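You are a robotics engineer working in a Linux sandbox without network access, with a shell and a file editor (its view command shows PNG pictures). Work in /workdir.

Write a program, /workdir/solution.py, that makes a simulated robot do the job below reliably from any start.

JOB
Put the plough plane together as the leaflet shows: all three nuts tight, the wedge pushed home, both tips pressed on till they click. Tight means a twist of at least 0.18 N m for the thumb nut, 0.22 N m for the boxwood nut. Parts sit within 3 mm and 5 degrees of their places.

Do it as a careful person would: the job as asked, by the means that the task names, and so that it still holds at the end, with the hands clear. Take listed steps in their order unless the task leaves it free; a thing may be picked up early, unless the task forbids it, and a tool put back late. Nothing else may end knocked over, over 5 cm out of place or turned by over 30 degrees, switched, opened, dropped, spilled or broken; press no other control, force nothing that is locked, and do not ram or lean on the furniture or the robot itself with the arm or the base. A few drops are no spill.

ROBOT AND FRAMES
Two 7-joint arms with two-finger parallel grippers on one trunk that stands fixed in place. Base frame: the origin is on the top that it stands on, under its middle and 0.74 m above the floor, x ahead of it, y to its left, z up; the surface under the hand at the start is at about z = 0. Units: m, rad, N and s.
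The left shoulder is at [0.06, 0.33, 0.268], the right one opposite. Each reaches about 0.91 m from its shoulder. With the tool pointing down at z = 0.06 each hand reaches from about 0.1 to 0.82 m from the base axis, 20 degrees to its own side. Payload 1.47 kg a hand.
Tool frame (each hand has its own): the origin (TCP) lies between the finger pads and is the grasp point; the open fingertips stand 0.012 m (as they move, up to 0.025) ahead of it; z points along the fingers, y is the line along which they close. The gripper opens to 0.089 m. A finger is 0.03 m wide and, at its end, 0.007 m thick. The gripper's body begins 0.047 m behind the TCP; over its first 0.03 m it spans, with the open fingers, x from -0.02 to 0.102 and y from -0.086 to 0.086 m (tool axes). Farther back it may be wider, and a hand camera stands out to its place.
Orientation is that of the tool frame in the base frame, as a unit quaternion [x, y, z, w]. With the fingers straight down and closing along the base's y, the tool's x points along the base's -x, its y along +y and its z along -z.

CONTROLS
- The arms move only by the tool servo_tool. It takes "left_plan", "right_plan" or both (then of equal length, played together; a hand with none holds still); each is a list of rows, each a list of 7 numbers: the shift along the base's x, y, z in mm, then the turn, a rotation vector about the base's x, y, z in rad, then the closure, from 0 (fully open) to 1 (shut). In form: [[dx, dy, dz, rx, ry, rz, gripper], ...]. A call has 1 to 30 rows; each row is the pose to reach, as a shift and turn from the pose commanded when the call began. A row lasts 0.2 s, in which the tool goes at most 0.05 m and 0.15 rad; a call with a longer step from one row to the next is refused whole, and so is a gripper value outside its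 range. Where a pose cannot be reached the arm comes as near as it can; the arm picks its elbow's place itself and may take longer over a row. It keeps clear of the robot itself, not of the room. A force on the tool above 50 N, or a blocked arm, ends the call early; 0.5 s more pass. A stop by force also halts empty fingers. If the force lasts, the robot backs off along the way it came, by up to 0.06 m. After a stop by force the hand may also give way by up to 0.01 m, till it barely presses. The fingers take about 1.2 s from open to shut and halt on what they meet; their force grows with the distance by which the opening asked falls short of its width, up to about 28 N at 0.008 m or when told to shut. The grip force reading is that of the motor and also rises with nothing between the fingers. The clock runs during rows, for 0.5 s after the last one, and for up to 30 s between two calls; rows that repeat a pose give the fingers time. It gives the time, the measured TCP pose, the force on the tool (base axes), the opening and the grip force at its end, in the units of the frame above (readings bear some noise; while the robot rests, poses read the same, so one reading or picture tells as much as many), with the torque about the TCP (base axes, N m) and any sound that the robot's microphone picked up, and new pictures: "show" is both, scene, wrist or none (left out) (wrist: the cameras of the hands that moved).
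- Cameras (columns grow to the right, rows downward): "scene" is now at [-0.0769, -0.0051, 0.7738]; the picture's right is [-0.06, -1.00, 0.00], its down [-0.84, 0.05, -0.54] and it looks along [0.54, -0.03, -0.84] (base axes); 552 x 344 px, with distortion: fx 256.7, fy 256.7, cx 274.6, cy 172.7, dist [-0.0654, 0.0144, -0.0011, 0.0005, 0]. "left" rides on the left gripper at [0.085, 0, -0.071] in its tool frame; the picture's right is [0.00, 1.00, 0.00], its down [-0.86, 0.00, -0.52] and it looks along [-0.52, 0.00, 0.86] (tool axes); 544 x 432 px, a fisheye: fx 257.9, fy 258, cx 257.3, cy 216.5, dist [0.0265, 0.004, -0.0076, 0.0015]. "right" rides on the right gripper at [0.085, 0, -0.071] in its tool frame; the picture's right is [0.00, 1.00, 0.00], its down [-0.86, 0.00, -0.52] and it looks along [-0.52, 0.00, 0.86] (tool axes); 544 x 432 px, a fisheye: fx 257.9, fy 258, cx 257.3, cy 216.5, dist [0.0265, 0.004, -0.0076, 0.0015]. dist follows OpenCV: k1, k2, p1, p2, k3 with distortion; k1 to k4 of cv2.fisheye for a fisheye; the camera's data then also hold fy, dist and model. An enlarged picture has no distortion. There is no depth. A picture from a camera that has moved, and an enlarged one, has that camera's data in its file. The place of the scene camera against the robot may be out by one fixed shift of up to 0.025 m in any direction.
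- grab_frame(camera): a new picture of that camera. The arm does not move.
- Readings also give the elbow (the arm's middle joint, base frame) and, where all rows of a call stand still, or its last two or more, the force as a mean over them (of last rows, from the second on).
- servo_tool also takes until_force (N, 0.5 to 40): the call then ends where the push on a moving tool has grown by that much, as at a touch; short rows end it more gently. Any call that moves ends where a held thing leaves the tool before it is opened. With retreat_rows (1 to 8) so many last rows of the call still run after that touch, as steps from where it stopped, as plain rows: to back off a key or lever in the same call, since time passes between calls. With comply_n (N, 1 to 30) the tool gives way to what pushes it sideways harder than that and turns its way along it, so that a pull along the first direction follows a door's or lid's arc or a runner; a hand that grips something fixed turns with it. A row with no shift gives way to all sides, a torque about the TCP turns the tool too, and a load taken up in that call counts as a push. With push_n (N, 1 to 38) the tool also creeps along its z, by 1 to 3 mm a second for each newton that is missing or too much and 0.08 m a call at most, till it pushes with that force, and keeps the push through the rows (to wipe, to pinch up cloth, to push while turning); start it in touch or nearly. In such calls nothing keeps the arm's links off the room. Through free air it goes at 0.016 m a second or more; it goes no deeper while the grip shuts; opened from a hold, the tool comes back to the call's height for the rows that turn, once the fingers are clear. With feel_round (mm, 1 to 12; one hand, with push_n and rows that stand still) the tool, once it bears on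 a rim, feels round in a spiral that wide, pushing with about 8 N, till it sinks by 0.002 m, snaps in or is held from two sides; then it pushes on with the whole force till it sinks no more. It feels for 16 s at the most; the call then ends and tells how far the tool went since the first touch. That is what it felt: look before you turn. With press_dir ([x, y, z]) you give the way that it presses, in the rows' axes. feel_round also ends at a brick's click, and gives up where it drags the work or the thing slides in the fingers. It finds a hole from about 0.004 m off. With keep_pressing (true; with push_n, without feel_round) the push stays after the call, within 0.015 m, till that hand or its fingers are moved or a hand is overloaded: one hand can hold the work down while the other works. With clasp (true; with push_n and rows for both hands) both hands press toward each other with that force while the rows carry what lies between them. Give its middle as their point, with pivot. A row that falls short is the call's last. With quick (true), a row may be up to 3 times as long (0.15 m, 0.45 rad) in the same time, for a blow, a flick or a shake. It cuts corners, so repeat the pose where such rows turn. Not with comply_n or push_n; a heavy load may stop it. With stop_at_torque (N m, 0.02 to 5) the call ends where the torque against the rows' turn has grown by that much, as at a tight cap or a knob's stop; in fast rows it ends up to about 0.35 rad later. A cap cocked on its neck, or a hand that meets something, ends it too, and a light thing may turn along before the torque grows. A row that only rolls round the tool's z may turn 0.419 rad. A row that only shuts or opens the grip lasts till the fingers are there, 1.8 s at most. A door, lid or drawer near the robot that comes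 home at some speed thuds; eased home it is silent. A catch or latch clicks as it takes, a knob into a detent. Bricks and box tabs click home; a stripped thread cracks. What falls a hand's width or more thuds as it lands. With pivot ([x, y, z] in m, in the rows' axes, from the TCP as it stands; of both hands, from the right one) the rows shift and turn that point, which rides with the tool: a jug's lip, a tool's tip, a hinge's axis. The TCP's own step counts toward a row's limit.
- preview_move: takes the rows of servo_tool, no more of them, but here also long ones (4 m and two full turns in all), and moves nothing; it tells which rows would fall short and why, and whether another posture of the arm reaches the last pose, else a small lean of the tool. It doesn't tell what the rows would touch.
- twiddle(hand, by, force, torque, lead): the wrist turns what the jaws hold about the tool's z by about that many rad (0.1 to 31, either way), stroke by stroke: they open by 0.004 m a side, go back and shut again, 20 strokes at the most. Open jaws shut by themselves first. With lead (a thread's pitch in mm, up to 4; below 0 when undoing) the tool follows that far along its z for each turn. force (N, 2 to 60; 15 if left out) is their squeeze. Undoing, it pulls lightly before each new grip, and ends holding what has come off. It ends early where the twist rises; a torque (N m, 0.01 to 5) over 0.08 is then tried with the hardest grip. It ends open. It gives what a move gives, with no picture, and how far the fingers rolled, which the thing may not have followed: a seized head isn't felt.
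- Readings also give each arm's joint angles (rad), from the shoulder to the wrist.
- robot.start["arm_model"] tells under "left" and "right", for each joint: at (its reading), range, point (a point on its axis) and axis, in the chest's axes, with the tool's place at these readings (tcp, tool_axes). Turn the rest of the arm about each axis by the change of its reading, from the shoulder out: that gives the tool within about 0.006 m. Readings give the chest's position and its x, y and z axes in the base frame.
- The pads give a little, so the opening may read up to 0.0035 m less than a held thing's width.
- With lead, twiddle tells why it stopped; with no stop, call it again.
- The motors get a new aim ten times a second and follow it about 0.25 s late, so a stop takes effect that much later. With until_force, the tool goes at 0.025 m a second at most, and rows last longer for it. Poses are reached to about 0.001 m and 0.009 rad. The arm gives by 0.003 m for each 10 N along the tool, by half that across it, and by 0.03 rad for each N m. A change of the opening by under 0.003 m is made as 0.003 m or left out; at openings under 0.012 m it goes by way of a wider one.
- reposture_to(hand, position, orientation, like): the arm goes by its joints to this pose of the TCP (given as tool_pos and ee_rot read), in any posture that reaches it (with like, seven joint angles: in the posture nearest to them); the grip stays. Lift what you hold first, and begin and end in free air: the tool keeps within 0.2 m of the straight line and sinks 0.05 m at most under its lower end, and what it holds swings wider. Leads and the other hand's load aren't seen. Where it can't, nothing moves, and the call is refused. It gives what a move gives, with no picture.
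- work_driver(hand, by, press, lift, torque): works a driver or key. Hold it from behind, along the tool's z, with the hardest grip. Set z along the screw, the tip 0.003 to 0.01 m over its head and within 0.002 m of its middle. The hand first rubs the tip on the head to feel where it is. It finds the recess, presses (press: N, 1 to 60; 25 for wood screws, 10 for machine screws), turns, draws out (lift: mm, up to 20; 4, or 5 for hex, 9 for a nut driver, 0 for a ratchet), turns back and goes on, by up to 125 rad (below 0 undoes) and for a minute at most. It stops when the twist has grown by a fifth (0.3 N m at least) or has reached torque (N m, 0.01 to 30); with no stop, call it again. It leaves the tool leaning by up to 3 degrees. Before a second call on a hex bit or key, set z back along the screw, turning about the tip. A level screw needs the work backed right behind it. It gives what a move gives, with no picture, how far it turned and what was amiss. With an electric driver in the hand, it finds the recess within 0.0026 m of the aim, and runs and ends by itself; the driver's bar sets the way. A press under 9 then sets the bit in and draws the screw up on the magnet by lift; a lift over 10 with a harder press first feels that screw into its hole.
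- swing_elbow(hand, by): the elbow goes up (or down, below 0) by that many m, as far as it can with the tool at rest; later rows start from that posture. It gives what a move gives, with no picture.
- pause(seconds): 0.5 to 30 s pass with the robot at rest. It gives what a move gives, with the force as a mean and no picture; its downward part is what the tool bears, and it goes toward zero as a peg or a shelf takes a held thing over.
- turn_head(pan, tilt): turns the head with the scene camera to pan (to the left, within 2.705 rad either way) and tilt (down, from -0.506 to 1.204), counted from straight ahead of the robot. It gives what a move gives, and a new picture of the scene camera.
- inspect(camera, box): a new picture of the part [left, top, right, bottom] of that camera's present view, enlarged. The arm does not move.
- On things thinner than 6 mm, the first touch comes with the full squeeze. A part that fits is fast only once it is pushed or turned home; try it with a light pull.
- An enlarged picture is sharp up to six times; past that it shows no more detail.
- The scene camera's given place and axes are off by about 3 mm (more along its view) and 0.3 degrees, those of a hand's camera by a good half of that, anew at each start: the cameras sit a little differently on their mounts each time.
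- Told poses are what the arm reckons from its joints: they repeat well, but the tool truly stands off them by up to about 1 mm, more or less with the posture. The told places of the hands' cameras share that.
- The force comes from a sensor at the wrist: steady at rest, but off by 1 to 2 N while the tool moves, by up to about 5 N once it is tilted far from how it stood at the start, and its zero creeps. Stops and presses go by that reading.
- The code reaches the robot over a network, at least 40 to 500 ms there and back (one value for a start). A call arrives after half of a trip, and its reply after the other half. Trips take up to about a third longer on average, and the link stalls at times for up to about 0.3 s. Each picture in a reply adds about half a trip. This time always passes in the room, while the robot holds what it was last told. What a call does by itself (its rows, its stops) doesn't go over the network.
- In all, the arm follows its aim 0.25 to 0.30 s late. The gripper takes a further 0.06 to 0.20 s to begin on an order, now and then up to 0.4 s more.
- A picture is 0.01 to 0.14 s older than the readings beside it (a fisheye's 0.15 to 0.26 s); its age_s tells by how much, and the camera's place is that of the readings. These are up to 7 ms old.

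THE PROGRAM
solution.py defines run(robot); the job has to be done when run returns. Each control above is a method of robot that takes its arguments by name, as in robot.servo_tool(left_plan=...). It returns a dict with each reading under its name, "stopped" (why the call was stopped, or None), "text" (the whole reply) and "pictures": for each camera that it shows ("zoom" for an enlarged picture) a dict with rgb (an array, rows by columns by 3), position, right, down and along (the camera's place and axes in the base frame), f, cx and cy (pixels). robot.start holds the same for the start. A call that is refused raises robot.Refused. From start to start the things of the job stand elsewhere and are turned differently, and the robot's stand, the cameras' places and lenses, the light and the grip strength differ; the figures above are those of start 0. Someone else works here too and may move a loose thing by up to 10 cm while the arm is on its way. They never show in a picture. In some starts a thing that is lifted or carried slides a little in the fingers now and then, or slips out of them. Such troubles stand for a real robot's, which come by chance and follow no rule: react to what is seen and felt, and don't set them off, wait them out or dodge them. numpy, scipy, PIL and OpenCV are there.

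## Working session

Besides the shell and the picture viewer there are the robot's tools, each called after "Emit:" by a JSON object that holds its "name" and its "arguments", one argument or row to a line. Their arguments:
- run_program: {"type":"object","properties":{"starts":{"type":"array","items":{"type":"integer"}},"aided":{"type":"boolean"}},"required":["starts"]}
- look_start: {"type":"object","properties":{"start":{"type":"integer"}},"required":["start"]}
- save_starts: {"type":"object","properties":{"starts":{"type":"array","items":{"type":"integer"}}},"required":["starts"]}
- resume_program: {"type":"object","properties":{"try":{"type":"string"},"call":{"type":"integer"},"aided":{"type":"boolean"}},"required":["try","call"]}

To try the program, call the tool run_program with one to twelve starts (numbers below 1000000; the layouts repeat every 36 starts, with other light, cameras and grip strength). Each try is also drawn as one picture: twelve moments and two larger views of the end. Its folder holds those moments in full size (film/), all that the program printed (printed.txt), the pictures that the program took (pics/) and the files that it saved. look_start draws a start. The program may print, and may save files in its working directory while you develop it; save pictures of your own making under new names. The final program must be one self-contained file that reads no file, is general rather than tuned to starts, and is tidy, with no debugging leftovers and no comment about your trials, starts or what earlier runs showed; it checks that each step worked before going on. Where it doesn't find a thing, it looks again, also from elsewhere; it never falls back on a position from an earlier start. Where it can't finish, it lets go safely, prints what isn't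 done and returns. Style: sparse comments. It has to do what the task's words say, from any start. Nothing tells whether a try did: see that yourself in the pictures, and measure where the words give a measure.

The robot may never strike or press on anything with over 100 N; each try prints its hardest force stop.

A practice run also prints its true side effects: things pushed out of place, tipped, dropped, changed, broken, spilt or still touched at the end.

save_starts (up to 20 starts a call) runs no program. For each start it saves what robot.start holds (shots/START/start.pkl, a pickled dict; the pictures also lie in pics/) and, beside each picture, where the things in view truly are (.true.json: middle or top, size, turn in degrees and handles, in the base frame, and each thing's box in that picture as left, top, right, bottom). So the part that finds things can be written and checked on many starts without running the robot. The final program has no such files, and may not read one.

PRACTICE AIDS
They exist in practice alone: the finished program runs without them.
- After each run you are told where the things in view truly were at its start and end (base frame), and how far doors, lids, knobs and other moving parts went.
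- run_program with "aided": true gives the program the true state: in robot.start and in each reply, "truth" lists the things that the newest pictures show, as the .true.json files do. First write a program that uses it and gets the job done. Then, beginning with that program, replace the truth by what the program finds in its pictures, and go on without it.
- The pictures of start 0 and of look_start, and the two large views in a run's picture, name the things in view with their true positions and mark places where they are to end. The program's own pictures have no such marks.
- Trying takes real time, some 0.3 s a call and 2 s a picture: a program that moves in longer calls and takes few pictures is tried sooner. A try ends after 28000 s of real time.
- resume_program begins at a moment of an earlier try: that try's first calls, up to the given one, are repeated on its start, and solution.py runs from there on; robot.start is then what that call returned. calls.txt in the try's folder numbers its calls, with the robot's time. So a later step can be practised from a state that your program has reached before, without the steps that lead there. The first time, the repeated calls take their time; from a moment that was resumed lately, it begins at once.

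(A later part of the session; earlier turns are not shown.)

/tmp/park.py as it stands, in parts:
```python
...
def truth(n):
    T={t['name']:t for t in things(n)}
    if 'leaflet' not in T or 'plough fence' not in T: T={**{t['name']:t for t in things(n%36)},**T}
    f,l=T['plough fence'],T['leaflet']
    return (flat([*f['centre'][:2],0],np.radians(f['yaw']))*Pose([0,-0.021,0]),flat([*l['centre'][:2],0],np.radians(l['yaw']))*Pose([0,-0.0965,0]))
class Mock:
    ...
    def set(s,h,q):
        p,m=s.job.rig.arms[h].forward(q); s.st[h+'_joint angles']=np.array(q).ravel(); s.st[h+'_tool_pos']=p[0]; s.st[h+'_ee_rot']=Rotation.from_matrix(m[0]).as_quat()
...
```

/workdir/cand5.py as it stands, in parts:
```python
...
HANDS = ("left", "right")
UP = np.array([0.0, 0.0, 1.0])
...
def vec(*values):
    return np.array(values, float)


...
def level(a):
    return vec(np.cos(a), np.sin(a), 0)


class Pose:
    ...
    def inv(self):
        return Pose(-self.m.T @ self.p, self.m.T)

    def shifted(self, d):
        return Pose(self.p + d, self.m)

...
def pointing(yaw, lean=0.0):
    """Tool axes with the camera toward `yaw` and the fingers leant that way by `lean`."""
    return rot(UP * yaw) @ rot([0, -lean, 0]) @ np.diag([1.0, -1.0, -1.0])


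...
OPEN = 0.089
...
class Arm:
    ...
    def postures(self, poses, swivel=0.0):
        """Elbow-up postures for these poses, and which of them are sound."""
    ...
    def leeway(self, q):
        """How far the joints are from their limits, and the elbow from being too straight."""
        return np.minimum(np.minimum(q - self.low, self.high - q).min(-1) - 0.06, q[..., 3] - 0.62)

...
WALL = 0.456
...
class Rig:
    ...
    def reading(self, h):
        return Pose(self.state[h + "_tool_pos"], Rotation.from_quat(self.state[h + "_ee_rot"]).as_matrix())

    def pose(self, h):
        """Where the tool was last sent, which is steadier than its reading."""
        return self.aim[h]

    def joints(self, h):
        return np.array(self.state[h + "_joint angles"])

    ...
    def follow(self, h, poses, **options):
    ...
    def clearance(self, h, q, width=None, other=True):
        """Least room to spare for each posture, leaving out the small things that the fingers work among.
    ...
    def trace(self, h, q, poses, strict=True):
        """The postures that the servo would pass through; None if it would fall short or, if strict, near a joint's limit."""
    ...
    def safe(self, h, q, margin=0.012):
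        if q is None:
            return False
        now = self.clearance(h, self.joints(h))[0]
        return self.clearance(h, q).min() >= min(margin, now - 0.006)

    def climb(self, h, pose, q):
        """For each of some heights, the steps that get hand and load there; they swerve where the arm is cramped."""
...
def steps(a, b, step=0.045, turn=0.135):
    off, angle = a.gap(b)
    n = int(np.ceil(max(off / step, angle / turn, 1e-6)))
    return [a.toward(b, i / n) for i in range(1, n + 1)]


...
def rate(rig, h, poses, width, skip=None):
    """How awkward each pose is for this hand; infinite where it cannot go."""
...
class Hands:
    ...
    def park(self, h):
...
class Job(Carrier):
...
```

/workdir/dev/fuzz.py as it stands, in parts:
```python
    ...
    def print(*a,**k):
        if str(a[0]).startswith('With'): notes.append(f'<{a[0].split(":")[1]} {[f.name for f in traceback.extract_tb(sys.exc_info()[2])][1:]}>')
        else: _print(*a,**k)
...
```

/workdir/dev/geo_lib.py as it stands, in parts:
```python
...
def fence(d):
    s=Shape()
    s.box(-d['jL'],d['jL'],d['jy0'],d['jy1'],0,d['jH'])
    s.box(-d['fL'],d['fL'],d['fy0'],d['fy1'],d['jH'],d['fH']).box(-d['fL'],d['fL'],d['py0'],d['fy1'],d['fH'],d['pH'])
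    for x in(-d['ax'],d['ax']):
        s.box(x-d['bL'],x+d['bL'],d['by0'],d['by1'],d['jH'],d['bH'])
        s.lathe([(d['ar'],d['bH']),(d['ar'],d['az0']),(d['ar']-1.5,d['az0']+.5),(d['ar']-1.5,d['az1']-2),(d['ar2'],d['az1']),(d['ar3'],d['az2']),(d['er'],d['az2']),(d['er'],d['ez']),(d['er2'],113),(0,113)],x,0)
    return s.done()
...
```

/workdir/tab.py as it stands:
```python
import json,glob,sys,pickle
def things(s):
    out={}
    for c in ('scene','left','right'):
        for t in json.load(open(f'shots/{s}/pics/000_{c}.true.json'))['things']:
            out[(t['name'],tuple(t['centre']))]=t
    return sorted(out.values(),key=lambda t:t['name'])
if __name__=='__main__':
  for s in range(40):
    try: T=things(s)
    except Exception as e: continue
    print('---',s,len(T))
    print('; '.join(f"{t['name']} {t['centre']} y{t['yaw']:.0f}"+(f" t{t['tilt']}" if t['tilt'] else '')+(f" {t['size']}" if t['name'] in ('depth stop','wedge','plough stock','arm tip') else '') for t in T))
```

```bash
cd /workdir && sed -n 330,900p dev/h_job.py
```

```text
    def __init__(self, kind, place, depth, begin, finish, yaw=0.0, way=UP):
        self.kind, self.pose, self.depth, self.way = kind, flat(place, yaw), depth, way
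        self.begin, self.finish = begin, finish
        self.on_stock = kind in (STOP, THUMB, WEDGE)
        self.part = self.place = self.sweep = self.hub = None
        self.tries = self.starts = 0


class Thread:
    """How far a nut runs, its pitch, and the twists at which it is snug, just tight enough and well tight."""

    def __init__(self, run, pitch, snug, least, tight):
        self.run, self.pitch, self.snug, self.least, self.tight = run, pitch, snug, least, tight


THREADS = {THUMB: Thread(0.0062, 0.001, 0.08, 0.19, 0.25), NUT: Thread(0.0102, 0.0018, 0.1, 0.24, 0.3)}
SWEEPS = np.radians([300, 240, 210, 180, 120])
NUDGES = vec([0, 0], [1, 0], [-1, 0], [0, 1], [0, -1], [2, 0], [-2, 0], [3, 0], [-3, 0])
WEDGE_YAW = np.radians(-49.6)


class Job(Carrier):
    def __init__(self, robot):
        super().__init__(robot)
        slide, screw = (self.slide_on, self.tamp), (self.start_nut, self.tighten)

        def on_arms(kind, z, steps):
            return [Seat(kind, [x, 0, z], ARM_TOP - z, *steps) for x in (-ARM_X, ARM_X)]

        self.stock = Seat(STOCK, [0, -0.002, STOCK_SEAT], ARM_TOP - STOCK_SEAT, *slide)
        self.seats = [*on_arms(COLLAR, COLLAR_SEAT, slide), self.stock,
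                      Seat(STOP, [0, -0.004, STOCK_TOP - 0.003], 0.013, *slide),
                      Seat(THUMB, [0, -0.004, STOCK_TOP + 0.0027], 0.0073, *screw),
                      *on_arms(WASHER, STOCK_TOP, slide), *on_arms(NUT, STOCK_TOP + 0.004, screw),
                      Seat(WEDGE, [0.0259, -0.0221, STOCK_SEAT + 0.0095], 0.057, self.enter_wedge, self.drive_wedge, WEDGE_YAW, level(WEDGE_YAW)),
                      *on_arms(TIP, TIP_SEAT, (self.set_tip, self.press_tip))]

    # ------------------------------------------------------------ choosing

    def seatings(self, grasp, seat):
        """The tool's poses with the part on its seat, best first: each with its cost and the turn that a nut gets from there."""
        fence, h = self.room.fence, grasp.hand
        poses = [fence * seat.pose * flat([0, 0, 0], yaw) * grasp.tool for yaw in (ROUND if seat.kind.round else [0])]
        costs = rate(self.rig, h, [x.shifted(fence.m @ seat.way * 0.014) for x in poses], grasp.width + SLACK)
        out = [(cost, x, 0.0) for cost, x in zip(costs, poses)]
        if seat.kind in THREADS:
            bearing = heading(poses[0].p - self.rig.arms[h].shoulder)
            out = []
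            for (i, x), sweep in ((a, b) for a in enumerate(poses) for b in SWEEPS):
                ends = heading(x.m[:, 0]) - vec(0, sweep)
                clear_of_shoe = seat.kind is not THUMB or np.abs(np.cos(ends - fence.yaw)).max() < 0.53
                if clear_of_shoe and abs(wrap(ends.mean() - bearing)) + sweep / 2 < 2.9:
                    out.append((costs[i - int(sweep / 2 / ROUND[1])] + 0.1 * (SWEEPS[0] - sweep), x, sweep))
        return sorted((option for option in out if option[0] < np.inf), key=lambda option: option[0])

    def direct_grasps(self, part, seat):
        """Grasps from which the part can go straight to its seat, with their costs."""
        stances = STANCES[:1] if seat.kind in THREADS else [s for s in STANCES if abs(s[0]) <= 0.3]
        out, known = [], {}
        for cost, g in [] if part.fallen else grasps(self.rig, part, part.kind.grips, stances)[:40]:
            key = g.hand, g.stance
            if key not in known:
                known[key] = min([option[0] for option in self.seatings(g, seat)], default=np.inf)
            out.append((cost + known[key] + 0.15 * (g.hand != self.hand), g))
        return [pair for pair in sorted(out, key=lambda pair: pair[0]) if pair[0] < 2.5]

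    def shuffled(self, options, seat):
        """The grasps in the order of their costs, less strictly so after each failure."""
        return [g for _, g in sorted(options, key=lambda pair: pair[0] + 0.3 * seat.tries * self.chance.random())]

    def shelve(self, kind):
        """Put the carried part where it can well be taken for its seat."""
        seat = next(s for s in self.seats if s.kind is kind and s.part is None)

        def worth(part):
            return min([cost for cost, _ in (pinches(self.rig, part) if part.fallen else self.direct_grasps(part, seat))], default=9)

        try:
            self.put_down(worth)
        except Awkward:
            if self.rig.pose(self.hand)(self.grasp.tool.inv().p)[2] < 0.02:
                self.abandon()
            raise

    def any_grasps(self, part):
        """Grasps that do for moving a part that lies awkwardly, or in the way, to a better spot."""
        return pinches(self.rig, part) if part.fallen else grasps(self.rig, part, part.kind.grips + part.kind.rough, STANCES)

    def move_aside(self, part, seat):
        self.take(part, lambda: self.shuffled(self.any_grasps(part), seat))
        self.shelve(part.kind)

    def pick(self, seat):
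        """Get a part for this seat into a hand, or at least nearer to that."""
        room, kind = self.room, seat.kind
        if not any(p.kind is kind and not p.fitted for p in room.parts):
            self.search(kind=kind)
        loose = [p for p in room.parts if not p.fitted]
        part = min((p for p in loose if p.kind is kind), key=lambda p: norm(p.pose.p - room.fence.p), default=None)
        covers = room.covers()
        if part is None and covers:
            place = covers[0].middle * [1, 1, 0]
            self.move_aside(covers[0], seat)
            return self.search(place, kind)
        if part is None:
            raise Hopeless(f"no {kind.name} is to be seen")
        apart = {p: p.distance(part.corners).min() for p in loose if p is not part}
        neighbours = sorted((p for p in apart if apart[p] < 0.04), key=apart.get)
        leaning = [p for p in neighbours if apart[p] < 0.006 and (p in covers or p.pose.tilt > 0.06) and self.any_grasps(p)]
        direct = self.direct_grasps(part, seat)
        log('== pick', kind.name, part.pose.p, [(round(c, 2), g.hand, g.stance[1:]) for c, g in direct[:2]], 'leaning', [(p.kind.name, apart[p]) for p in leaning])  #DBG
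        if direct and part.pose.tilt < 0.06 and not leaning:
            return self.take(part, lambda: self.shuffled(self.direct_grasps(part, seat), seat))
        movable = next((p for p in [*leaning, part, *neighbours] if self.any_grasps(p)), None)
        if movable is None:
            self.lose(part, "lies where no hand can get at it")
        self.move_aside(movable, seat)

    # ------------------------------------------------------------ measuring at the seat

    def expected(self, seat):
        return (self.stock.part.pose * self.stock.pose.inv() if seat.on_stock else self.room.fence) * seat.pose

    def locate(self, seat, view):
        """Update where the seat is, from the edges of what the part goes on."""
        room, post = self.room, Pose(seat.pose.p * [1, 1, 0])
        if seat.on_stock:
            shape, base, spin, others = STOCK.shape, self.stock.pose, 0.012, room.shapes(self.stock.part)
        elif seat.kind is STOCK:
            shape, base, spin, others = FENCE, Pose(), 0.012, room.shapes(FENCE)
        elif seat.kind is COLLAR:
            shape, base, spin, others = BARE_POST, post, 0, room.shapes(FENCE)
        else:
            shape, base, spin, others = POST_IN_STOCK, post, 0, room.shapes(FENCE, self.stock.part)
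        guess = seat.place * seat.pose.inv() * base
        pose, support = fit([view], shape, guess, 0.0035, spin, others=others)
        if shape is POST_IN_STOCK and support < 0.7:
            # The post's rings are much alike, so a weak fit may lie one ring off along the line of sight.
            guesses = [guess.shifted(unit((guess.p - view.pose.p) * [1, 1, 0]) * by) for by in np.linspace(-0.0045, 0.0045, 7)]
            pose, support = best_of([(pose, support), *(fit([view], shape, g, 0.002, others=others) for g in guesses)])
        log('target', (pose.p - guess.p) / MM, np.degrees(wrap(pose.yaw - guess.yaw)), support)  #DBG
        self.drawn = shape, pose, others  #DBG
        if support > 0.35:
            seat.place = pose * base.inv() * seat.pose
        if seat.kind is THUMB:
            pose, support = fit([view], STUD, seat.place, 0.0015, others=others)
            log('  stud', (pose.p - seat.place.p) / MM, support)  #DBG
            seat.place = pose if support > 0.55 else seat.place

    def measure_hold(self, view):
        """Update how the part sits in the fingers."""
        part, tool = self.carried, self.rig.pose(self.hand)
        kind, spin, margin = part.kind, 0 if part.kind.round else 0.05, 0.2 if part.kind is TIP else 0.04
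        expected, pose, support = tool * self.grasp.tool.inv(), None, 0.0
        for slid in (0, 0.003, 0.006, -0.003):
            found, merit = fit([view], kind.shape, expected.shifted(-UP * slid), 0.008 if kind is WEDGE else 0.004, spin,
                               rise=0.002 * (kind is not TIP))
            if pose is None or merit > support + margin:
                pose, support = found, merit
        free, better = fit([view], kind.shape, pose, 0.003, spin / 5, rise=0.003, rock=(0.002, 0.08) if kind is WEDGE else 0.06,
                           axes=rot(UP * heading(tool.m[:, 0])))
        log('held', flat([0, 0, 0], -heading(tool.m[:, 0]))(pose.p - expected.p) / MM, np.degrees(wrap(pose.yaw - expected.yaw)), support,  #DBG
            'free', flat([0, 0, 0], -heading(tool.m[:, 0]))(free.p - pose.p) / MM, np.degrees(tool.m.T @ rotvec(free.m @ pose.m.T)), better)  #DBG
        if better > support + margin + 0.06 or kind is WEDGE:
            pose, support = free, better
        if support < 0.35:
            raise Awkward(f"the {kind.name} has shifted in the fingers")
        rise, ray = (pose.p - expected.p)[2], pose(kind.middle) - view.pose.p
        if kind.round and -0.002 < rise < 0.003:
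            # So small a change of height is more likely the camera's error, which the seat's picture shares.
            pose = pose.shifted(-ray * rise / ray[2])
        part.pose, self.grasp.tool = pose, pose.inv() * tool

    def bring(self, seat):
        """Carry the part in front of its seat, and return the tool's pose for the seat as the camera finds it."""
        rig, room, h, part = self.rig, self.room, self.hand, self.carried
        way = room.fence.m @ seat.way
        options = self.seatings(self.grasp, seat)
        choice = self.go(h, [(x.shifted(way * (seat.depth + 0.024)), [x.turned(-UP * a) for a in np.linspace(0, sweep, 4)])
                             for _, x, sweep in options])
        seat.sweep = options[choice][2]
        part.pose = rig.pose(h) * self.grasp.tool.inv()
        if seat is self.seats[0]:
            pose, support = fit([rig.zoom(h, room.fence.p, 0.3)], FENCE, room.fence, 0.008, 0.02, others=room.shapes(FENCE))
            log('fence', (pose.p - room.fence.p) / MM, np.degrees(wrap(pose.yaw - room.fence.yaw)), support)  #DBG
            room.fence = pose if support > 0.5 else room.fence
        seat.place = self.expected(seat)
        entry = seat.place.p + way * seat.depth
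        view = rig.zoom(h, (entry + part.middle) / 2, min(0.24, 2 * part.kind.radius + 0.055))
        self.measure_hold(view)
        if seat is not self.stock:
            self.locate(seat, view)
        overlay(view, 'bring', [(part.kind.shape, part.pose), self.drawn])  #DBG
        return (flat(seat.place.p, part.pose.yaw) if part.kind.round else seat.place) * self.grasp.tool

    def gap(self, seat):
        """How far the part stands out from its seat."""
        rig, h, part = self.rig, self.hand, seat.part
        facing = heading(rig.pose(h).m[:, 0])
        for turn in (None, 0, 0.9, -0.9):
            if turn is not None:
                spot = (part.middle + (seat.kind is WEDGE) * 0.037 * part.pose.m[:, 0]) * [1, 1, 0] + UP * (ARM_TOP + 0.04)
                legs = rig.plan(h, Pose(spot, pointing(facing + turn)))
                if not legs:
                    continue
                rig.travel(h, Pose(spot, pointing(facing + turn)), legs=legs)
                rig.grip(h, 0.04)
            pose, support = self.sight(seat)
            if support > 0.42:
                part.pose = pose
                return (pose.p - seat.place.p) @ (self.room.fence.m @ seat.way)
        seat.part = None
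        self.lose(part, "is not on its seat")

    def sight(self, seat):
        """The part's pose on its way in, by a picture from where the hand is, and the support for it."""
        rig, kind, part = self.rig, seat.kind, seat.part
        way = self.room.fence.m @ seat.way
        view = rig.zoom(self.hand, seat.place(kind.middle) + way * 0.012, min(0.26, 2 * kind.radius + 0.06))
        if kind is not TIP:
            self.locate(seat, view)
        across = unit(np.cross(UP, way if kind is WEDGE else seat.place.p - view.pose.p))
        best = None, 0.0
        expected = (part.pose.p - seat.place.p) @ way
        for out in sorted(np.arange(0, seat.depth + 0.004, 0.004), key=lambda d: abs(d - expected)):
            best = max(best, fit([view], kind.shape, seat.place.shifted(way * out), 0.003, 0 if kind.round else 0.03,
                                 others=self.room.shapes(part), axes=np.c_[way, across, np.cross(way, across)]), key=lambda pair: pair[1])
            if best[1] > 0.58:
                break
        log('gap', kind.name, best[0] and seat.place.inv()(best[0].p) / MM, best[1], best[0] and truth_note(rig, kind, best[0]), truth_note(rig, STOCK, seat.place * seat.pose.inv() * self.stock.pose) * seat.on_stock)  #DBG
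        overlay(view, 'gap', [(kind.shape, best[0] or seat.place, self.room.shapes(part)), self.drawn])  #DBG
        return best

    # ------------------------------------------------------------ putting it on

    def nudge(self, seat, index, size):
        """One of a round of small offsets across the way in, first along the direction that the camera judges worst."""
        way = self.room.fence.m @ seat.way
        first = UP if seat.kind is WEDGE else level(heading(self.rig.pose(self.hand).m[:, 0]))
        return size * NUDGES[index % len(NUDGES)] @ [-first, np.cross(way, first)]

    def feel_in(self, seat, goal, inside, force, size):
        """Get the part started by light touches; returns the goal as corrected by them."""
        rig, h, way = self.rig, self.hand, self.room.fence.m @ seat.way
        rim = -np.inf
        for index in range(len(NUDGES)):
            aim = goal.shifted(self.nudge(seat, index, size))
            rig.move(h, aim.shifted(way * (seat.depth + 0.005)), 0.01)
            rig.move(h, aim.shifted(way * (seat.depth - inside)), 0.0006 * force, until_force=force)
            left = (rig.pose(h).p - goal.p) @ way
            log('feel', index, 'in by', (seat.depth - left) / MM)  #DBG
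            if left < max(seat.depth - inside + 0.0015, rim - inside + 0.0015):
                return aim
            rim = max(rim, left)
            rig.shift(h, way * 0.004)
        raise Failed(f"the {seat.kind.name} does not go in")

    def leave_on(self, seat, slack=SLACK):
        seat.part = self.let_go(slack)
        seat.part.fitted = True

    def slide_on(self, seat):
        rig, h = self.rig, self.hand
        goal = self.feel_in(seat, self.bring(seat), 0.007 if seat.kind is STOP else 0.011, 5, 0.0016 if seat.kind is STOCK else 0.0012)
        lifts = np.arange(0, 0.02, 0.0005)
        spare = rig.hand_clearance(h, goal.p + lifts[:, None] * UP, np.tile(goal.m, (len(lifts), 1, 1)), self.grasp.width + SLACK)
        lift = lifts[np.argmax(spare > 0.001)]
        for twist in (0, 0, 0.05, -0.05):
            low = goal.turned(UP * twist * (seat.kind is STOP), seat.place.p).shifted(UP * (lift - 0.002))
            rig.move(h, low, 0.005, until_force=7 if seat.kind is STOP else 18)
            log('lift', lift / MM, 'short by', (rig.reading(h).p - goal.p) / MM)  #DBG
            if (rig.reading(h).p - goal.p)[2] < lift + 0.0015:
                break
        self.leave_on(seat)
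        rig.move(h, goal.shifted(UP * (seat.depth + 0.012)))

    def touch(self, top, clear, opening, force):
        """Come down on a point from `clear` above it with the fingertips this far apart, and tell how far above it they stop."""
        rig, h = self.rig, self.hand
        goal = Pose(top + UP * finger_reach(opening), pointing(heading(rig.pose(h).m[:, 0])))
        above = goal.shifted(UP * (clear + 0.014))
        rig.move(h, Pose(rig.pose(h).p + UP * max(0, above.p[2] - rig.pose(h).p[2]), rig.pose(h).m))
        rig.grip(h, opening)
        rig.move(h, above, 0.01)
        rig.move(h, goal.shifted(-UP * 0.001 * force), 0.004, until_force=force)
        out = (rig.reading(h).p - goal.p)[2]
        log('pressed to', (rig.reading(h).p - goal.p) / MM)  #DBG
        rig.move(h, above.shifted(UP * 0.01))
        return out

    def press(self, seat, out, force):
        """Press the part down and tell how far it then stands out."""
        kind = seat.kind
        top, opening = {STOCK: ([0, -0.002, 0.030], 0.013), STOP: ([0, 0, 0.0057], 0.0095)}.get(kind, (UP * kind.height, 0.021))
        out = self.touch(seat.place(top), max(out, seat.depth - kind.height), opening, force)
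        if 0.0015 < abs(out) < 0.007:
            # So small a miss may be the hand's own error in height, which a touch on the end of a post shows.
            out -= self.touch(self.room.fence([np.copysign(ARM_X, seat.pose.p[0]), 0, ARM_TOP]), 0, 0, 15)
        return out

    def tamp(self, seat):
        """Make sure that the part lies on its seat: by sight or, where that leaves a doubt, by pressing it down."""
        part = seat.part
        pose, support = self.sight(seat)
        seen = (pose.p - seat.place.p)[2] if support > 0.42 else -np.inf
        out = seen if seen > -0.002 else seat.depth
        for force in (15, 25):
            if out > 0.0015:
                out = self.press(seat, out, force)
        part.pose = pose if abs(seen - out) < 0.003 else seat.place.shifted(UP * out)
        if out < -0.0025:
            seat.part = None
            self.lose(part, "is not on its seat")
        if out > 0.002:
            part.fitted, seat.part = False, None
            raise Failed(f"the {seat.kind.name} does not go down")

    def start_nut(self, seat):
        rig, h, thread = self.rig, self.hand, THREADS[seat.kind]
        goal = self.bring(seat)
        if seat.kind is NUT:
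            goal = self.feel_in(seat, goal, 0.006, 4, 0.0012)
        else:
            goal = goal.shifted(self.nudge(seat, seat.starts - 1, 0.0009))
            rig.move(h, goal.shifted(UP * (seat.depth + 0.004)), 0.01)
        idle = rig.force(h)[2]
        for force in (5, 7, None):
            if force:
                rig.move(h, goal, 0.0025, until_force=force)
            else:
                rig.feel_round(h)
                log('round', (rig.pose(h).p - goal.p) / MM)  #DBG
                goal = goal.shifted((rig.pose(h).p - goal.p) * [0.5, 0.5, 0])
            if (rig.pose(h).p - goal.p)[2] < thread.run + 0.0035:
                break
        else:
            raise Failed(f"the {seat.kind.name} does not get down to the thread")
        axis = goal(self.grasp.tool.inv().p)
        touch = goal.shifted(UP * ((rig.pose(h).p - goal.p)[2] - 0.001))
        log('touch at', (rig.pose(h).p - goal.p) / MM)  #DBG
        rig.row(h, touch, self.grasp.width - 0.004)
        rig.follow(h, [touch.turned(-UP * a, axis).shifted(-UP * thread.pitch * a / 2 / np.pi)
                       for a in np.linspace(0, seat.sweep, int(seat.sweep / 0.14) + 2)], stop_at_torque=1.5 * thread.snug)
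        rig.shift(h, UP * 0.0055, rest=3)
        log('pull', rig.force(h)[2] - idle)  #DBG
        if rig.force(h)[2] - idle > -1.4:
            rig.grip(h, 0)
            raise Failed(f"the {seat.kind.name} has not taken the thread")
        seat.hub = heading(goal.m[:, 0])
        rig.shift(h, -UP * 0.004)
        self.leave_on(seat, 0.0065)
        seat.part.pose = seat.place.shifted(UP * (thread.run - thread.pitch * seat.sweep / 2 / np.pi))

    def roll(self, angle, width, pace=0.41, sink=0.0, lift=0.0, end=None, **options):
        """Set the fingers to this width, then roll the upright tool; tells whether the twist stopped it."""
        rig, h = self.rig, self.hand
        rows, n = [rig.row(h, rig.pose(h), width)], int(abs(angle) / pace) + 1
        rows += [[0, 0, (lift - sink * i / n) / MM, 0, 0, angle * i / n, rig.closure[h]] for i in range(0 if lift else 1, n + 1)]
        if end is not None:
            rows.append([*map(float, (end - rig.pose(h).p) / MM), 0, 0, angle, rig.closure[h]])
        return "torque grew" in str(rig.servo(h, rows, **options)["stopped"])

    def pull_up(self, limit):
        """Turn the nut slowly in the hardest grip, kept centred on it, and tell the greatest twist that it took."""
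        rig, h = self.rig, self.hand
        force, idle, greatest = rig.force(h), rig.twist(h), 0.0
        rig.grip(h, 0)
        for _ in range(3):
            rig.shift(h, np.clip(0.0006 * (rig.force(h) - force) * [1, 1, 0], -0.002, 0.002))
            if self.roll(-0.63, 0, 0.07, stop_at_torque=max(0.05, limit - (rig.twist(h) - idle))):
                return limit
            greatest = max(greatest, rig.twist(h) - idle)
        return greatest

    def tighten(self, seat):
        """Run the nut down with quick light strokes, and pull it up."""
        rig, h, kind, thread = self.rig, self.hand, seat.kind, THREADS[seat.kind]
        _, _, width, low = kind.grips[0]
        hub, loose = seat.place.p + UP * (low + finger_reach(width)), width + 0.0065
        out, sink = (seat.part.pose.p - seat.place.p)[2], thread.pitch * seat.sweep / 2 / np.pi
        if norm(rig.pose(h).p - hub - UP * out) > 0.008:
            above = Pose(hub + UP * (out + 0.035), pointing(seat.hub))
            self.go(h, [(above, [above.turned(-UP * a) for a in np.linspace(0, seat.sweep, 4)])])
            rig.grip(h, loose)
        if rig.pose(h).tilt > 0.012 or norm(rig.pose(h).p - hub - UP * out) > 0.003:
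            rig.move(h, Pose(hub + UP * out, pointing(heading(rig.pose(h).m[:, 0]))), 0.01)

        def regrip():
            back = (seat.hub - heading(rig.pose(h).m[:, 0]) + 0.3) % (2 * np.pi) - 0.3
            self.roll(float(back), loose, lift=0.008 * (kind is THUMB), end=hub + UP * max(0.0, out))

        slips = 0
        for _ in range(9):
            while True:
                regrip()
                idle = rig.force(h)
                snug = self.roll(-float(seat.sweep), width - 0.004, sink=np.clip(out + 0.0005, 0, sink), stop_at_torque=thread.snug)
                hub[:2] += np.clip(0.0003 * (rig.force(h) - idle)[:2], -0.001, 0.001)
                out -= sink / 2 if snug else sink
                if snug or out < -0.004:
                    break
            regrip()
            limit = thread.tight if slips < 2 else thread.least
            twist = self.pull_up(limit)
            slips += twist > thread.snug
            if twist >= limit:
                break
        rig.grip(h, loose)
        rig.shift(h, UP * 0.04)
        seat.part.pose = seat.place
        if self.gap(seat) > 0.0025 or twist < limit:
            raise Failed(f"the {kind.name} is not tight on its seat")

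    def enter_wedge(self, seat):
        rig, h, way = self.rig, self.hand, self.room.fence.m @ seat.way
        goal = self.feel_in(seat, self.bring(seat), 0.018, 2, 0.0014)
        rig.move(h, goal.shifted(way * 0.014), 0.003, until_force=5)
        if (rig.pose(h).p - goal.p) @ way > 0.022:
            raise Failed("the wedge sticks")
        self.leave_on(seat, 0.006)
        rig.shift(h, UP * 0.022)

    def drive_wedge(self, seat):
        """Push the wedge's head with the side of the shut fingers till its taper binds."""
        rig, h, way = self.rig, self.hand, self.room.fence.m @ seat.way
        facing = min((heading(way), heading(-way)), key=lambda a: abs(wrap(a - heading(rig.pose(h).m[:, 0]))))
        for force in (7, 9, 13, 18):
            out = self.gap(seat) if force > 7 else (seat.part.pose.p - seat.place.p) @ way
            if out < -0.0005:
                break
            home = Pose(seat.place([0.062, 0, -0.004]) + UP * finger_reach(0), pointing(facing))
            behind = home.shifted(way * (out + 0.008))
            rig.move(h, behind.shifted(UP * max(0.024, rig.pose(h).p[2] - behind.p[2])))
            if rig.width(h) > 0.003:
                rig.grip(h, 0)
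            rig.move(h, behind, 0.01)
            rig.move(h, home.shifted(-way * 0.02), 0.004, until_force=force)
            log('pushed to', (rig.reading(h).p - home.p) @ way / MM)  #DBG
            rig.move(h, home.shifted(way * 0.008), 0.01)
            rig.move(h, home.shifted(UP * 0.062 - way * 0.025 * (level(facing) @ way > 0)))
            seat.part.pose = seat.place
        if out > 0.002:
            raise Failed("the wedge does not go home")

    def set_tip(self, seat):
        rig, h = self.rig, self.hand
        goal, rig.clicked = self.bring(seat), False
        goal = self.feel_in(seat, goal.shifted(self.nudge(seat, 1, 0.0009)), 0.007, 3, 0.0012)
        rig.move(h, goal.shifted(-UP * 0.016), 0.002, until_force=14)
        log('tip at', (rig.reading(h).p - goal.p) / MM)  #DBG
        rig.move(h, goal.shifted(-UP * 0.001))
        self.leave_on(seat)
        rig.shift(h, UP * 0.035)

    def press_tip(self, seat):
        for force in (20, 30, None):
            out = self.gap(seat)
            if self.rig.clicked:
                return
            if force:
                self.touch(seat.place.p + UP * TIP.height, max(out, 0), 0, force)
        raise Failed("the tip has not clicked")

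    # ------------------------------------------------------------ the whole

    def recover(self, seat, trouble):
        """Get the hand clear after a mishap, and find out where things are."""
        rig, h = self.rig, self.hand
        lost = trouble.part if isinstance(trouble, Missing) else None
        if self.carried and rig.width(h) < rig.least_width[h]:
            lost, seat.place = self.let_go(), self.expected(seat)
            if lost.kind is seat.kind and seat.finish == self.tamp and norm((lost.pose.p - seat.place.p)[:2]) < 0.01:
                seat.part, lost.fitted = lost, True
                return
            self.room.forget(lost)
        elif self.carried:
            self.draw_back(seat)
            if seat.starts % 3 == 0 or isinstance(trouble, Awkward):
                self.shelve(self.carried.kind)
        if lost:
            self.search(lost.middle * [1, 1, 0], lost.kind)

    def draw_back(self, seat):
        """Take the carried part out of its seat's way in, if it is there."""
        rig, h, way = self.rig, self.hand, self.room.fence.m @ seat.way
        rig.row(h, rig.pose(h), 0)
        if seat.place is not None:
            off = rig.pose(h)(self.grasp.tool.inv().p) - seat.place.p
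            if norm(np.cross(off, way)) < 0.01 and off @ way < seat.depth + 0.008:
                rig.shift(h, way * (seat.depth + 0.01 - off @ way), step=0.01)

    def fill(self, seat):
        trouble = None
        for attempt in range(14):
            try:
                if trouble:
                    self.recover(seat, trouble)
                trouble = None
                if seat.part is None and not self.carried:
                    self.pick(seat)
                if self.carried and (self.carried.kind is not seat.kind or self.grasp.lie):
                    self.shelve(self.carried.kind)
                if self.carried:
                    seat.starts += 1
                    seat.begin(seat)
                if seat.part:
                    return seat.finish(seat)
            except Hopeless:
                raise
            except Failed as failure:
                print(f"With the {seat.kind.name}: {failure}.")
                log('FAILED', failure, where())  #DBG
                trouble, seat.tries = failure, seat.tries + 1
        raise Hopeless(f"the {seat.kind.name} could not be fitted")

    def abandon(self):
        """Lower the carried part till it rests on whatever is below, and let go of it."""
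        rig, h = self.rig, self.hand
        rig.shift(h, -UP * rig.pose(h).p[2], step=0.005, until_force=4)
        self.let_go()
        rig.move(h, backed(rig.pose(h)))

    def withdraw(self, seat):
        """Let go of everything and move both hands clear."""
        unload = (lambda: self.draw_back(seat), lambda: self.shelve(self.carried.kind), self.abandon)
        for step in (*unload, *(lambda h=h: self.park(h) for h in HANDS)):
            try:
                if self.carried or step not in unload:
                    step()
            except Failed as trouble:
                print(f"While moving clear: {trouble}.")

    def run(self):
        done = 0
        try:
            self.find_fence()
            self.search()
            for seat in self.seats:
                if checkpoint(self, self.seats.index(seat)):  #DBG
                    continue  #DBG
                self.fill(seat)
                done += 1
        except Failed as trouble:
            print(f"Stopped: {trouble}. Not done: {', '.join(seat.kind.name for seat in self.seats[done:])}.")
        if self.room.fence is not None:
            self.withdraw(self.seats[done % len(self.seats)])
        if done == len(self.seats):
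            print("The plough plane is assembled.")


def run(robot):
    Job(robot).run()
```

```bash
cd /workdir && (time OMP_NUM_THREADS=1 python3 /tmp/park.py cand5.py 332 728 8 44 116 188 224 260 296 368 404 440 476 512 548 584 620 656 692) 2>&1 | tail -30; echo; OMP_NUM_THREADS=1 python3 /tmp/park.py final_v4.py 332 728 8 2>&1 | tail; nproc
```

```text
8 332 [-0.09   0.231] -3 8.9s worst None  FAIL the left arm has no clear way
8 728 [-0.09   0.231] -3 10.2s worst None  FAIL the left arm has no clear way
8 8 [-0.09   0.231] -3 0.1s worst 0.095 lS lS rS rS 
Traceback (most recent call last):
  File "/tmp/park.py", line 33, in <module>
    m=Mock(n); job=m.job=Job(m); job.room.fence,m.leaf=truth(n); t=time.time()
  File "/tmp/park.py", line 14, in __init__
    s.start=pickle.load(open(f'/workdir/shots/{n}/start.pkl','rb')); s.st={k:v for k,v in s.start.items() if k!='pictures'}; s.log=[]
                        ~~~~^^^^^^^^^^^^^^^^^^^^^^^^^^^^^^^^^^^^^^
FileNotFoundError: [Errno 2] No such file or directory: '/workdir/shots/44/start.pkl'

real	0m19.850s
user	0m19.047s
sys	0m0.800s

8 332 [-0.09   0.231] -3 10.5s worst -0.049 lJ:0.051>-0.049#84 lJ rS rS 
8 728 [-0.09   0.231] -3 12.6s worst -0.034 lJ:0.091>-0.034#84 lS lJ rS rS 
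8 8 [-0.09   0.231] -3 0.1s worst 0.095 lS lS rS rS 
2
```

```bash
cd /workdir && cat > /tmp/why332.py <<'EOF'
import sys
sys.argv=[sys.argv[0],sys.argv[1]]+sys.argv[2:]
src=open('/tmp/park.py').read().split("ns=[int")[0]
exec(src)
for n in [int(x) for x in sys.argv[2:]]:
    m=Mock(n); job=m.job=Job(m); job.room.fence,m.leaf=truth(n)
    for h in HANDS: m.set(h,m.st[h+'_joint angles']); job.rig.aim[h]=job.rig.reading(h)
    rig=job.rig; h='left'; arm=rig.arms[h]; q=rig.joints(h)
    print(n,'fence',job.room.fence.p,np.degrees(job.room.fence.yaw),'leaf',m.leaf.p,'tool',rig.pose(h).p,'q',q,'free',job.free_hand)
    print(' tool in fence',job.room.fence.inv()(rig.pose(h).p),'shoulder in fence',job.room.fence.inv()(arm.shoulder),'WALL',WALL,'leeway',arm.leeway(q[None]))
    print(' clear now',rig.clearance(h,q))
    for height,rise in rig.climb(h,rig.pose(h),q).items():
        first=rig.trace(h,q,rise,strict=False)
        print(' ',height,len(rise),rise[-1].p,None if first is None else rig.clearance(h,first).min())
    bearings = arm.side * vec(0.6, 0.3, 0, 0.9, -0.25, 1.3, 1.7)
    spots = [Pose(arm.shoulder + reach * level(b) + rise * UP, pointing(b)) for reach, rise in ((0.33, 0.17), (0.36, 0.09)) for b in bearings]
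    costs = rate(rig, h, spots, OPEN)
    for s,c in zip(spots,costs): print('   ',s.p,c,arm.postures([s])[0][0])
EOF
OMP_NUM_THREADS=1 python3 /tmp/why332.py cand5.py 332 728 8; ls shots | sort -n | tr '\n' ' '; sed -n '/^class Arm/,/^def /p' dev/*.py | head -130
```

```text
332 fence [0.5   0.035 0.   ] 0.0 leaf [0.41  0.266 0.   ] tool [0.438 0.306 0.274] q [ 1.477  1.299 -2.162  2.136  0.997  1.887  2.304] free right
 tool in fence [-0.062  0.271  0.274] shoulder in fence [-0.44   0.295  0.268] WALL 0.456 leeway [0.69]
 clear now [0.039]
  0.05 1 [0.438 0.306 0.274] 0.038577074602075045
  0.14 1 [0.438 0.306 0.274] 0.038577074602075045
  0.22 1 [0.438 0.306 0.274] 0.038577074602075045
  0.3 2 [0.438 0.306 0.314] 0.05157872682977787
    [0.332 0.516 0.438] inf [-0.6   -0.425  0.     1.844  0.     1.722 -0.   ]
    [0.375 0.428 0.438] inf [-0.3   -0.425  0.     1.844  0.     1.722 -0.   ]
    [0.39  0.33  0.438] 0.17991749155996087 [-0.    -0.425  0.     1.844  0.     1.722 -0.   ]
    [0.265 0.588 0.438] inf [-0.9   -0.425  0.     1.844  0.     1.722 -0.   ]
    [0.38  0.248 0.438] 0.49451359933662653 [ 0.25  -0.425  0.     1.844  0.     1.722 -0.   ]
    [0.148 0.648 0.438] inf [-1.3   -0.425  0.     1.844  0.     1.722 -0.   ]
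    [0.017 0.657 0.438] inf [-1.7   -0.425  0.     1.844  0.     1.722 -0.   ]
    [0.357 0.533 0.358] inf [-0.6   -0.394  0.     2.056  0.     1.48  -0.   ]
    [0.404 0.436 0.358] inf [-0.3   -0.394  0.     2.056  0.     1.48  -0.   ]
    [0.42  0.33  0.358] 0.1799735528792232 [-0.    -0.394  0.     2.056  0.     1.48  -0.   ]
    [0.284 0.612 0.358] inf [-0.9   -0.394  0.     2.056  0.     1.48  -0.   ]
    [0.409 0.241 0.358] 0.4509792887730221 [ 0.25  -0.394  0.     2.056  0.     1.48  -0.   ]
    [0.156 0.677 0.358] inf [-1.3   -0.394  0.     2.056  0.     1.48  -0.   ]
    [0.014 0.687 0.358] inf [-1.7   -0.394  0.     2.056  0.     1.48  -0.   ]
728 fence [0.5   0.035 0.   ] 0.0 leaf [0.41  0.266 0.   ] tool [0.503 0.366 0.36 ] q [ 1.138  1.047 -2.098  1.693  0.935  1.951  2.313] free right
 tool in fence [0.003 0.331 0.36 ] shoulder in fence [-0.44   0.295  0.268] WALL 0.456 leeway [0.681]
 clear now [0.038]
  0.05 1 [0.503 0.366 0.36 ] 0.03783183833501476
  0.14 1 [0.503 0.366 0.36 ] 0.03783183833501476
  0.22 1 [0.503 0.366 0.36 ] 0.03783183833501476
  0.3 1 [0.503 0.366 0.36 ] 0.03783183833501476
    [0.333 0.516 0.438] inf [-0.6   -0.425  0.     1.845 -0.     1.722  0.   ]
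    [0.375 0.428 0.438] inf [-0.3   -0.425  0.     1.845 -0.     1.722  0.   ]
    [0.39  0.33  0.438] 0.18372832338611722 [ 0.    -0.425  0.     1.845 -0.     1.722  0.   ]
    [0.265 0.589 0.438] inf [-0.9   -0.425  0.     1.845 -0.     1.722  0.   ]
    [0.38  0.248 0.438] 0.49780719259688044 [ 0.25  -0.425  0.     1.845 -0.     1.722  0.   ]
    [0.148 0.648 0.438] inf [-1.3   -0.425  0.     1.845 -0.     1.722  0.   ]
    [0.018 0.657 0.438] inf [-1.7   -0.425  0.     1.845 -0.     1.722  0.   ]
    [0.357 0.533 0.358] inf [-0.6   -0.394  0.     2.056 -0.     1.48   0.   ]
    [0.404 0.436 0.358] inf [-0.3   -0.394  0.     2.056 -0.     1.48   0.   ]
    [0.42  0.33  0.358] 0.18364997175252248 [ 0.    -0.394  0.     2.056 -0.     1.48   0.   ]
    [0.284 0.612 0.358] inf [-0.9   -0.394  0.     2.056 -0.     1.48   0.   ]
    [0.409 0.241 0.358] 0.45412368488977833 [ 0.25  -0.394  0.     2.056 -0.     1.48   0.   ]
    [0.156 0.677 0.358] inf [-1.3   -0.394  0.     2.056 -0.     1.48   0.   ]
    [0.014 0.687 0.358] inf [-1.7   -0.394  0.     2.056 -0.     1.48   0.   ]
8 fence [0.5   0.035 0.   ] 0.0 leaf [0.41  0.266 0.   ] tool [0.367 0.282 0.307] q [-0.836 -0.819  0.677  2.309  0.476  1.534  2.787] free right
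 tool in fence [-0.133  0.247  0.307] shoulder in fence [-0.44   0.295  0.268] WALL 0.456 leeway [0.207]
 clear now [0.058]
  0.05 1 [0.367 0.282 0.307] 0.058311358831587556
  0.14 1 [0.367 0.282 0.307] 0.058311358831587556
  0.22 1 [0.367 0.282 0.307] 0.058311358831587556
  0.3 1 [0.367 0.282 0.327] 0.05781855037252373
    [0.332 0.516 0.438] inf [-0.6   -0.425  0.     1.845  0.     1.722 -0.   ]
    [0.375 0.427 0.438] inf [-0.3   -0.425  0.     1.845  0.     1.722 -0.   ]
    [0.39  0.33  0.438] 0.17770278026455888 [-0.    -0.425  0.     1.845  0.     1.722 -0.   ]
    [0.265 0.588 0.438] inf [-0.9   -0.425  0.     1.845  0.     1.722 -0.   ]
    [0.38  0.248 0.438] 0.4919840227498825 [ 0.25  -0.425  0.     1.845  0.     1.722 -0.   ]
    [0.148 0.648 0.438] inf [-1.3   -0.425  0.     1.845  0.     1.722 -0.   ]
    [0.018 0.657 0.438] inf [-1.7   -0.425  0.     1.845  0.     1.722 -0.   ]
    [0.357 0.533 0.358] inf [-0.6   -0.395  0.     2.056  0.     1.48  -0.   ]
    [0.404 0.436 0.358] inf [-0.3   -0.395  0.     2.056  0.     1.48  -0.   ]
    [0.42  0.33  0.358] 0.177748574975704 [-0.    -0.395  0.     2.056  0.     1.48  -0.   ]
    [0.284 0.612 0.358] inf [-0.9   -0.395  0.     2.056  0.     1.48  -0.   ]
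    [0.409 0.241 0.358] 0.4483633490763655 [ 0.25  -0.395  0.     2.056  0.     1.48  -0.   ]
    [0.156 0.677 0.358] inf [-1.3   -0.395  0.     2.056  0.     1.48  -0.   ]
    [0.014 0.687 0.358] inf [-1.7   -0.395  0.     2.056  0.     1.48  -0.   ]
0 1 2 3 4 5 6 7 8 9 10 11 12 13 14 15 16 17 18 19 20 21 22 23 24 25 26 27 28 29 30 31 32 33 34 35 36 37 38 39 332 348 358 359 368 384 394 395 404 420 440 456 476 512 548 584 620 656 692 728 class Arm:
    """Kinematics of one arm, for many postures at once."""

    def __init__(self, model, chest, side):
        self.at = np.array(model["at"])
        self.low, self.high = np.array(model["range"]).T
        self.points = np.array(model["point"]) + chest
        self.axes = unit(model["axis"])
        self.cross = np.array([np.cross(a, np.eye(3)).T for a in self.axes])
        self.tool = Pose(np.array(model["tcp"]) + chest, Rotation.from_matrix(np.array(model["tool_axes"]).T).as_matrix())
        self.side = side
        self.shoulder, top, elbow, wrist, flange = self.points[[1, 2, 3, 4, 6]]
        out = self.axes * side
        upper = unit(top - self.shoulder)
        fore = self.axes[4] * np.sign(self.axes[4] @ (wrist - elbow))
        knee = wrist - fore * (fore @ (wrist - elbow))
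        z = self.tool.m[:, 2]
        s = self.shoulder
        balls = [(0, s - .22 * UP, .07), (0, s - .14 * UP, .055), (0, s - .07 * UP, .06), (1, s, .062),
                 (2, s - .08 * out[1], .06), (2, s - .05 * out[1] + .09 * upper, .06), (2, s + .17 * upper, .052),
                 (3, s + .22 * upper + .03 * out[3], .052), (3, elbow + .075 * out[3], .055), (4, elbow, .055),
                 (4, knee, .055), (4, knee + .07 * fore, .05), (4, knee + .14 * fore, .048),
                 (5, knee + .2 * fore + .015 * out[5], .046), (5, knee + .27 * fore + .045 * out[5], .04),
                 (5, wrist + .04 * out[5], .048), (6, wrist, .048), (6, flange - .10 * z, .052),
                 (6, flange - .05 * z, .045), (6, flange, .043)]
        self.links = [b[0] for b in balls]
        self.centres = np.array([b[1] for b in balls])
        self.radii = np.array([b[2] for b in balls])

    def frames(self, q):
        a = np.atleast_2d(q) - self.at
        k = self.cross
        turns = np.eye(3) + np.sin(a)[..., None, None] * k + (1 - np.cos(a))[..., None, None] * (k @ k)
        shifts = self.points - np.einsum("njab,jb->nja", turns, self.points)
        m, t = [np.tile(np.eye(3), (len(a), 1, 1))], [np.zeros((len(a), 3))]
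        for j in range(7):
            t.append(t[-1] + np.einsum("nab,nb->na", m[-1], shifts[:, j]))
            m.append(m[-1] @ turns[:, j])
        return np.stack(m, 1), np.stack(t, 1)

    def forward(self, q):
        m, t = self.frames(q)
        return m[:, 7] @ self.tool.p + t[:, 7], m[:, 7] @ self.tool.m

    def solve(self, q, p, m, steps=25, hold=()):
        """Least-change inverse kinematics, as the servo does it; the joints in `hold` stay."""
        q = np.array(np.atleast_2d(q), float)
        for step in range(steps + 1):
            fm, ft = self.frames(q)
            here = fm[:, 7] @ self.tool.p + ft[:, 7]
            turn = Rotation.from_matrix(m @ (fm[:, 7] @ self.tool.m).transpose(0, 2, 1)).as_rotvec()
            miss = np.c_[p - here, 0.3 * turn]
            if step == steps or norm(miss).max() < 2e-4:
                return q, norm(miss)
            axes = np.einsum("njab,jb->nja", fm[:, :7], self.axes)
            origins = np.einsum("njab,jb->nja", fm[:, :7], self.points) + ft[:, :7]
            jac = np.concatenate([np.cross(axes, here[:, None] - origins), 0.3 * axes], 2)
            jac[:, list(hold)] = 0
            dq = (jac @ np.linalg.solve(jac.transpose(0, 2, 1) @ jac + 1e-4 * np.eye(6), miss[..., None]))[..., 0]
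            q += dq / np.maximum(1, np.abs(dq).max(1, keepdims=True) / 0.4)

    def postures(self, poses, swivel=0.0):
        """Elbow-up postures for these poses, and which of them are sound."""
        p, m = stacked(poses)
        d = p - 0.2 * m[:, :, 2] - self.shoulder
        bearing = np.arctan2(d[:, 1], d[:, 0])
        q = np.tile(vec(0, 0.2, 0, 2.0, 0, 1.0, 0), (len(p), 1))
        q[:, 0] = -self.side * bearing - 0.8 * swivel
        q[:, 2] = swivel
        q[:, 6] = -self.side * wrap(bearing - np.arctan2(m[:, 1, 0] + m[:, 0, 1], m[:, 0, 0] - m[:, 1, 1]))
        q, miss = self.solve(q, p, m, hold=[2])
        q[:, 6] = wrap(q[:, 6])
        return q, (miss < 1e-3) & (self.leeway(q) > 0)

    def leeway(self, q):
        """How far the joints are from their limits, and the elbow from being too straight."""
        return np.minimum(np.minimum(q - self.low, self.high - q).min(-1) - 0.06, q[..., 3] - 0.62)

    def balls(self, q):
        m, t = self.frames(q)
        return np.einsum("nkab,kb->nka", m[:, self.links], self.centres) + t[:, self.links]


def box_distance(points, pose, low, high):
```

```bash
cd /workdir && cat > /tmp/try332.py <<'EOF'
import sys
src=open('/tmp/park.py').read().split("ns=[int")[0]
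exec(src)
for n in [int(x) for x in sys.argv[2:]]:
    for by in ([0,0,.1],[0,0,.2],[0,-.1,0],[0,-.1,.1],[0,-.2,0],[0,-.2,.1],[0,-.2,.2],[0,-.3,.1],[.1,-.2,.1],[-.1,-.2,.1]):
        m=Mock(n); job=m.job=Job(m); job.room.fence,m.leaf=truth(n)
        for h in HANDS: m.set(h,m.st[h+'_joint angles']); job.rig.aim[h]=job.rig.reading(h)
        rig=job.rig; h='left'; arm=rig.arms[h]; q=rig.joints(h)
        path=steps(rig.pose(h),rig.pose(h).shifted(vec(*by)))
        tr=rig.trace(h,q,path,strict=False)
        if not rig.safe(h,tr): print(n,by,'unsafe',None if tr is None else rig.clearance(h,tr).min()); continue
        rig.follow(h,path); t=time.time()
        try: job.park(h); err=''
        except Failed as e: err='FAIL '+str(e)
        print(n,by,f'{time.time()-t:.1f}s',m.log,err,flush=True)
EOF
(OMP_NUM_THREADS=1 python3 /tmp/try332.py cand5.py 332 > /tmp/t332.txt 2>&1 &  OMP_NUM_THREADS=1 python3 /tmp/try332.py cand5.py 728 > /tmp/t728.txt 2>&1; wait); cat /tmp/t332.txt /tmp/t728.txt
```

```text
332 [0, 0, 0.1] 7.8s [('lS', np.float64(0.051), np.float64(0.051), 20)] FAIL the left arm has no clear way
332 [0, 0, 0.2] 9.5s [('lS', np.float64(0.051), np.float64(0.051), 20), ('lJ', np.float64(0.179), np.float64(0.024), 84), ('lS', np.float64(0.172), np.float64(0.172), 0), ('lJ', np.float64(0.172), np.float64(0.148), 0)] 
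332 [0, -0.1, 0] 9.7s [('lS', np.float64(0.051), np.float64(0.051), 20), ('lJ', np.float64(0.137), np.float64(0.032), 84), ('lS', np.float64(0.18), np.float64(0.18), 0), ('lS', np.float64(0.18), np.float64(0.18), 0), ('lJ', np.float64(0.18), np.float64(0.123), 0)] 
332 [0, -0.1, 0.1] 9.8s [('lS', np.float64(0.051), np.float64(0.051), 20), ('lJ', np.float64(0.175), np.float64(0.047), 84), ('lS', np.float64(0.18), np.float64(0.18), 0), ('lS', np.float64(0.18), np.float64(0.18), 0), ('lJ', np.float64(0.18), np.float64(0.123), 0)] 
332 [0, -0.2, 0] 11.2s [('lS', np.float64(0.051), np.float64(0.051), 20), ('lJ', np.float64(0.17), np.float64(0.029), 84), ('lJ', np.float64(0.18), np.float64(0.108), 40)] 
332 [0, -0.2, 0.1] 11.8s [('lS', np.float64(0.051), np.float64(0.051), 20), ('lJ', np.float64(0.174), np.float64(0.044), 84), ('lJ', np.float64(0.18), np.float64(0.108), 40)] 
332 [0, -0.2, 0.2] 12.7s [('lS', np.float64(0.051), np.float64(0.051), 20), ('lJ', np.float64(0.177), np.float64(0.083), 84), ('lJ', np.float64(0.18), np.float64(0.108), 40)] 
332 [0, -0.3, 0.1] unsafe -0.00688138619695587
332 [0.1, -0.2, 0.1] 9.8s [('lS', np.float64(0.051), np.float64(0.051), 20), ('lJ', np.float64(0.179), np.float64(0.043), 84), ('lJ', np.float64(0.172), np.float64(0.148), 0)] 
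332 [-0.1, -0.2, 0.1] 6.7s [('lS', np.float64(0.051), np.float64(0.051), 20)] FAIL the left arm has no clear way
728 [0, 0, 0.1] 10.0s [('lS', np.float64(0.091), np.float64(0.091), 20)] FAIL the left arm has no clear way
728 [0, 0, 0.2] unsafe None
728 [0, -0.1, 0] 9.4s [('lS', np.float64(0.091), np.float64(0.091), 20)] FAIL the left arm has no clear way
728 [0, -0.1, 0.1] 12.1s [('lS', np.float64(0.091), np.float64(0.091), 20), ('lJ', np.float64(0.179), np.float64(0.039), 84), ('lJ', np.float64(0.179), np.float64(0.108), 40)] 
728 [0, -0.2, 0] 12.0s [('lS', np.float64(0.091), np.float64(0.091), 20), ('lJ', np.float64(0.177), np.float64(0.033), 84), ('lJ', np.float64(0.179), np.float64(0.108), 40)] 
728 [0, -0.2, 0.1] 9.6s [('lS', np.float64(0.091), np.float64(0.091), 20), ('lJ', np.float64(0.179), np.float64(0.042), 84), ('lJ', np.float64(0.172), np.float64(0.148), 0)] 
728 [0, -0.2, 0.2] unsafe None
728 [0, -0.3, 0.1] 9.5s [('lS', np.float64(0.091), np.float64(0.091), 20), ('lJ', np.float64(0.179), np.float64(0.101), 84), ('lJ', np.float64(0.172), np.float64(0.148), 0)] 
728 [0.1, -0.2, 0.1] unsafe None
728 [-0.1, -0.2, 0.1] 11.1s [('lS', np.float64(0.091), np.float64(0.091), 20), ('lJ', np.float64(0.175), np.float64(0.031), 84), ('lJ', np.float64(0.179), np.float64(0.108), 40)] 
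```

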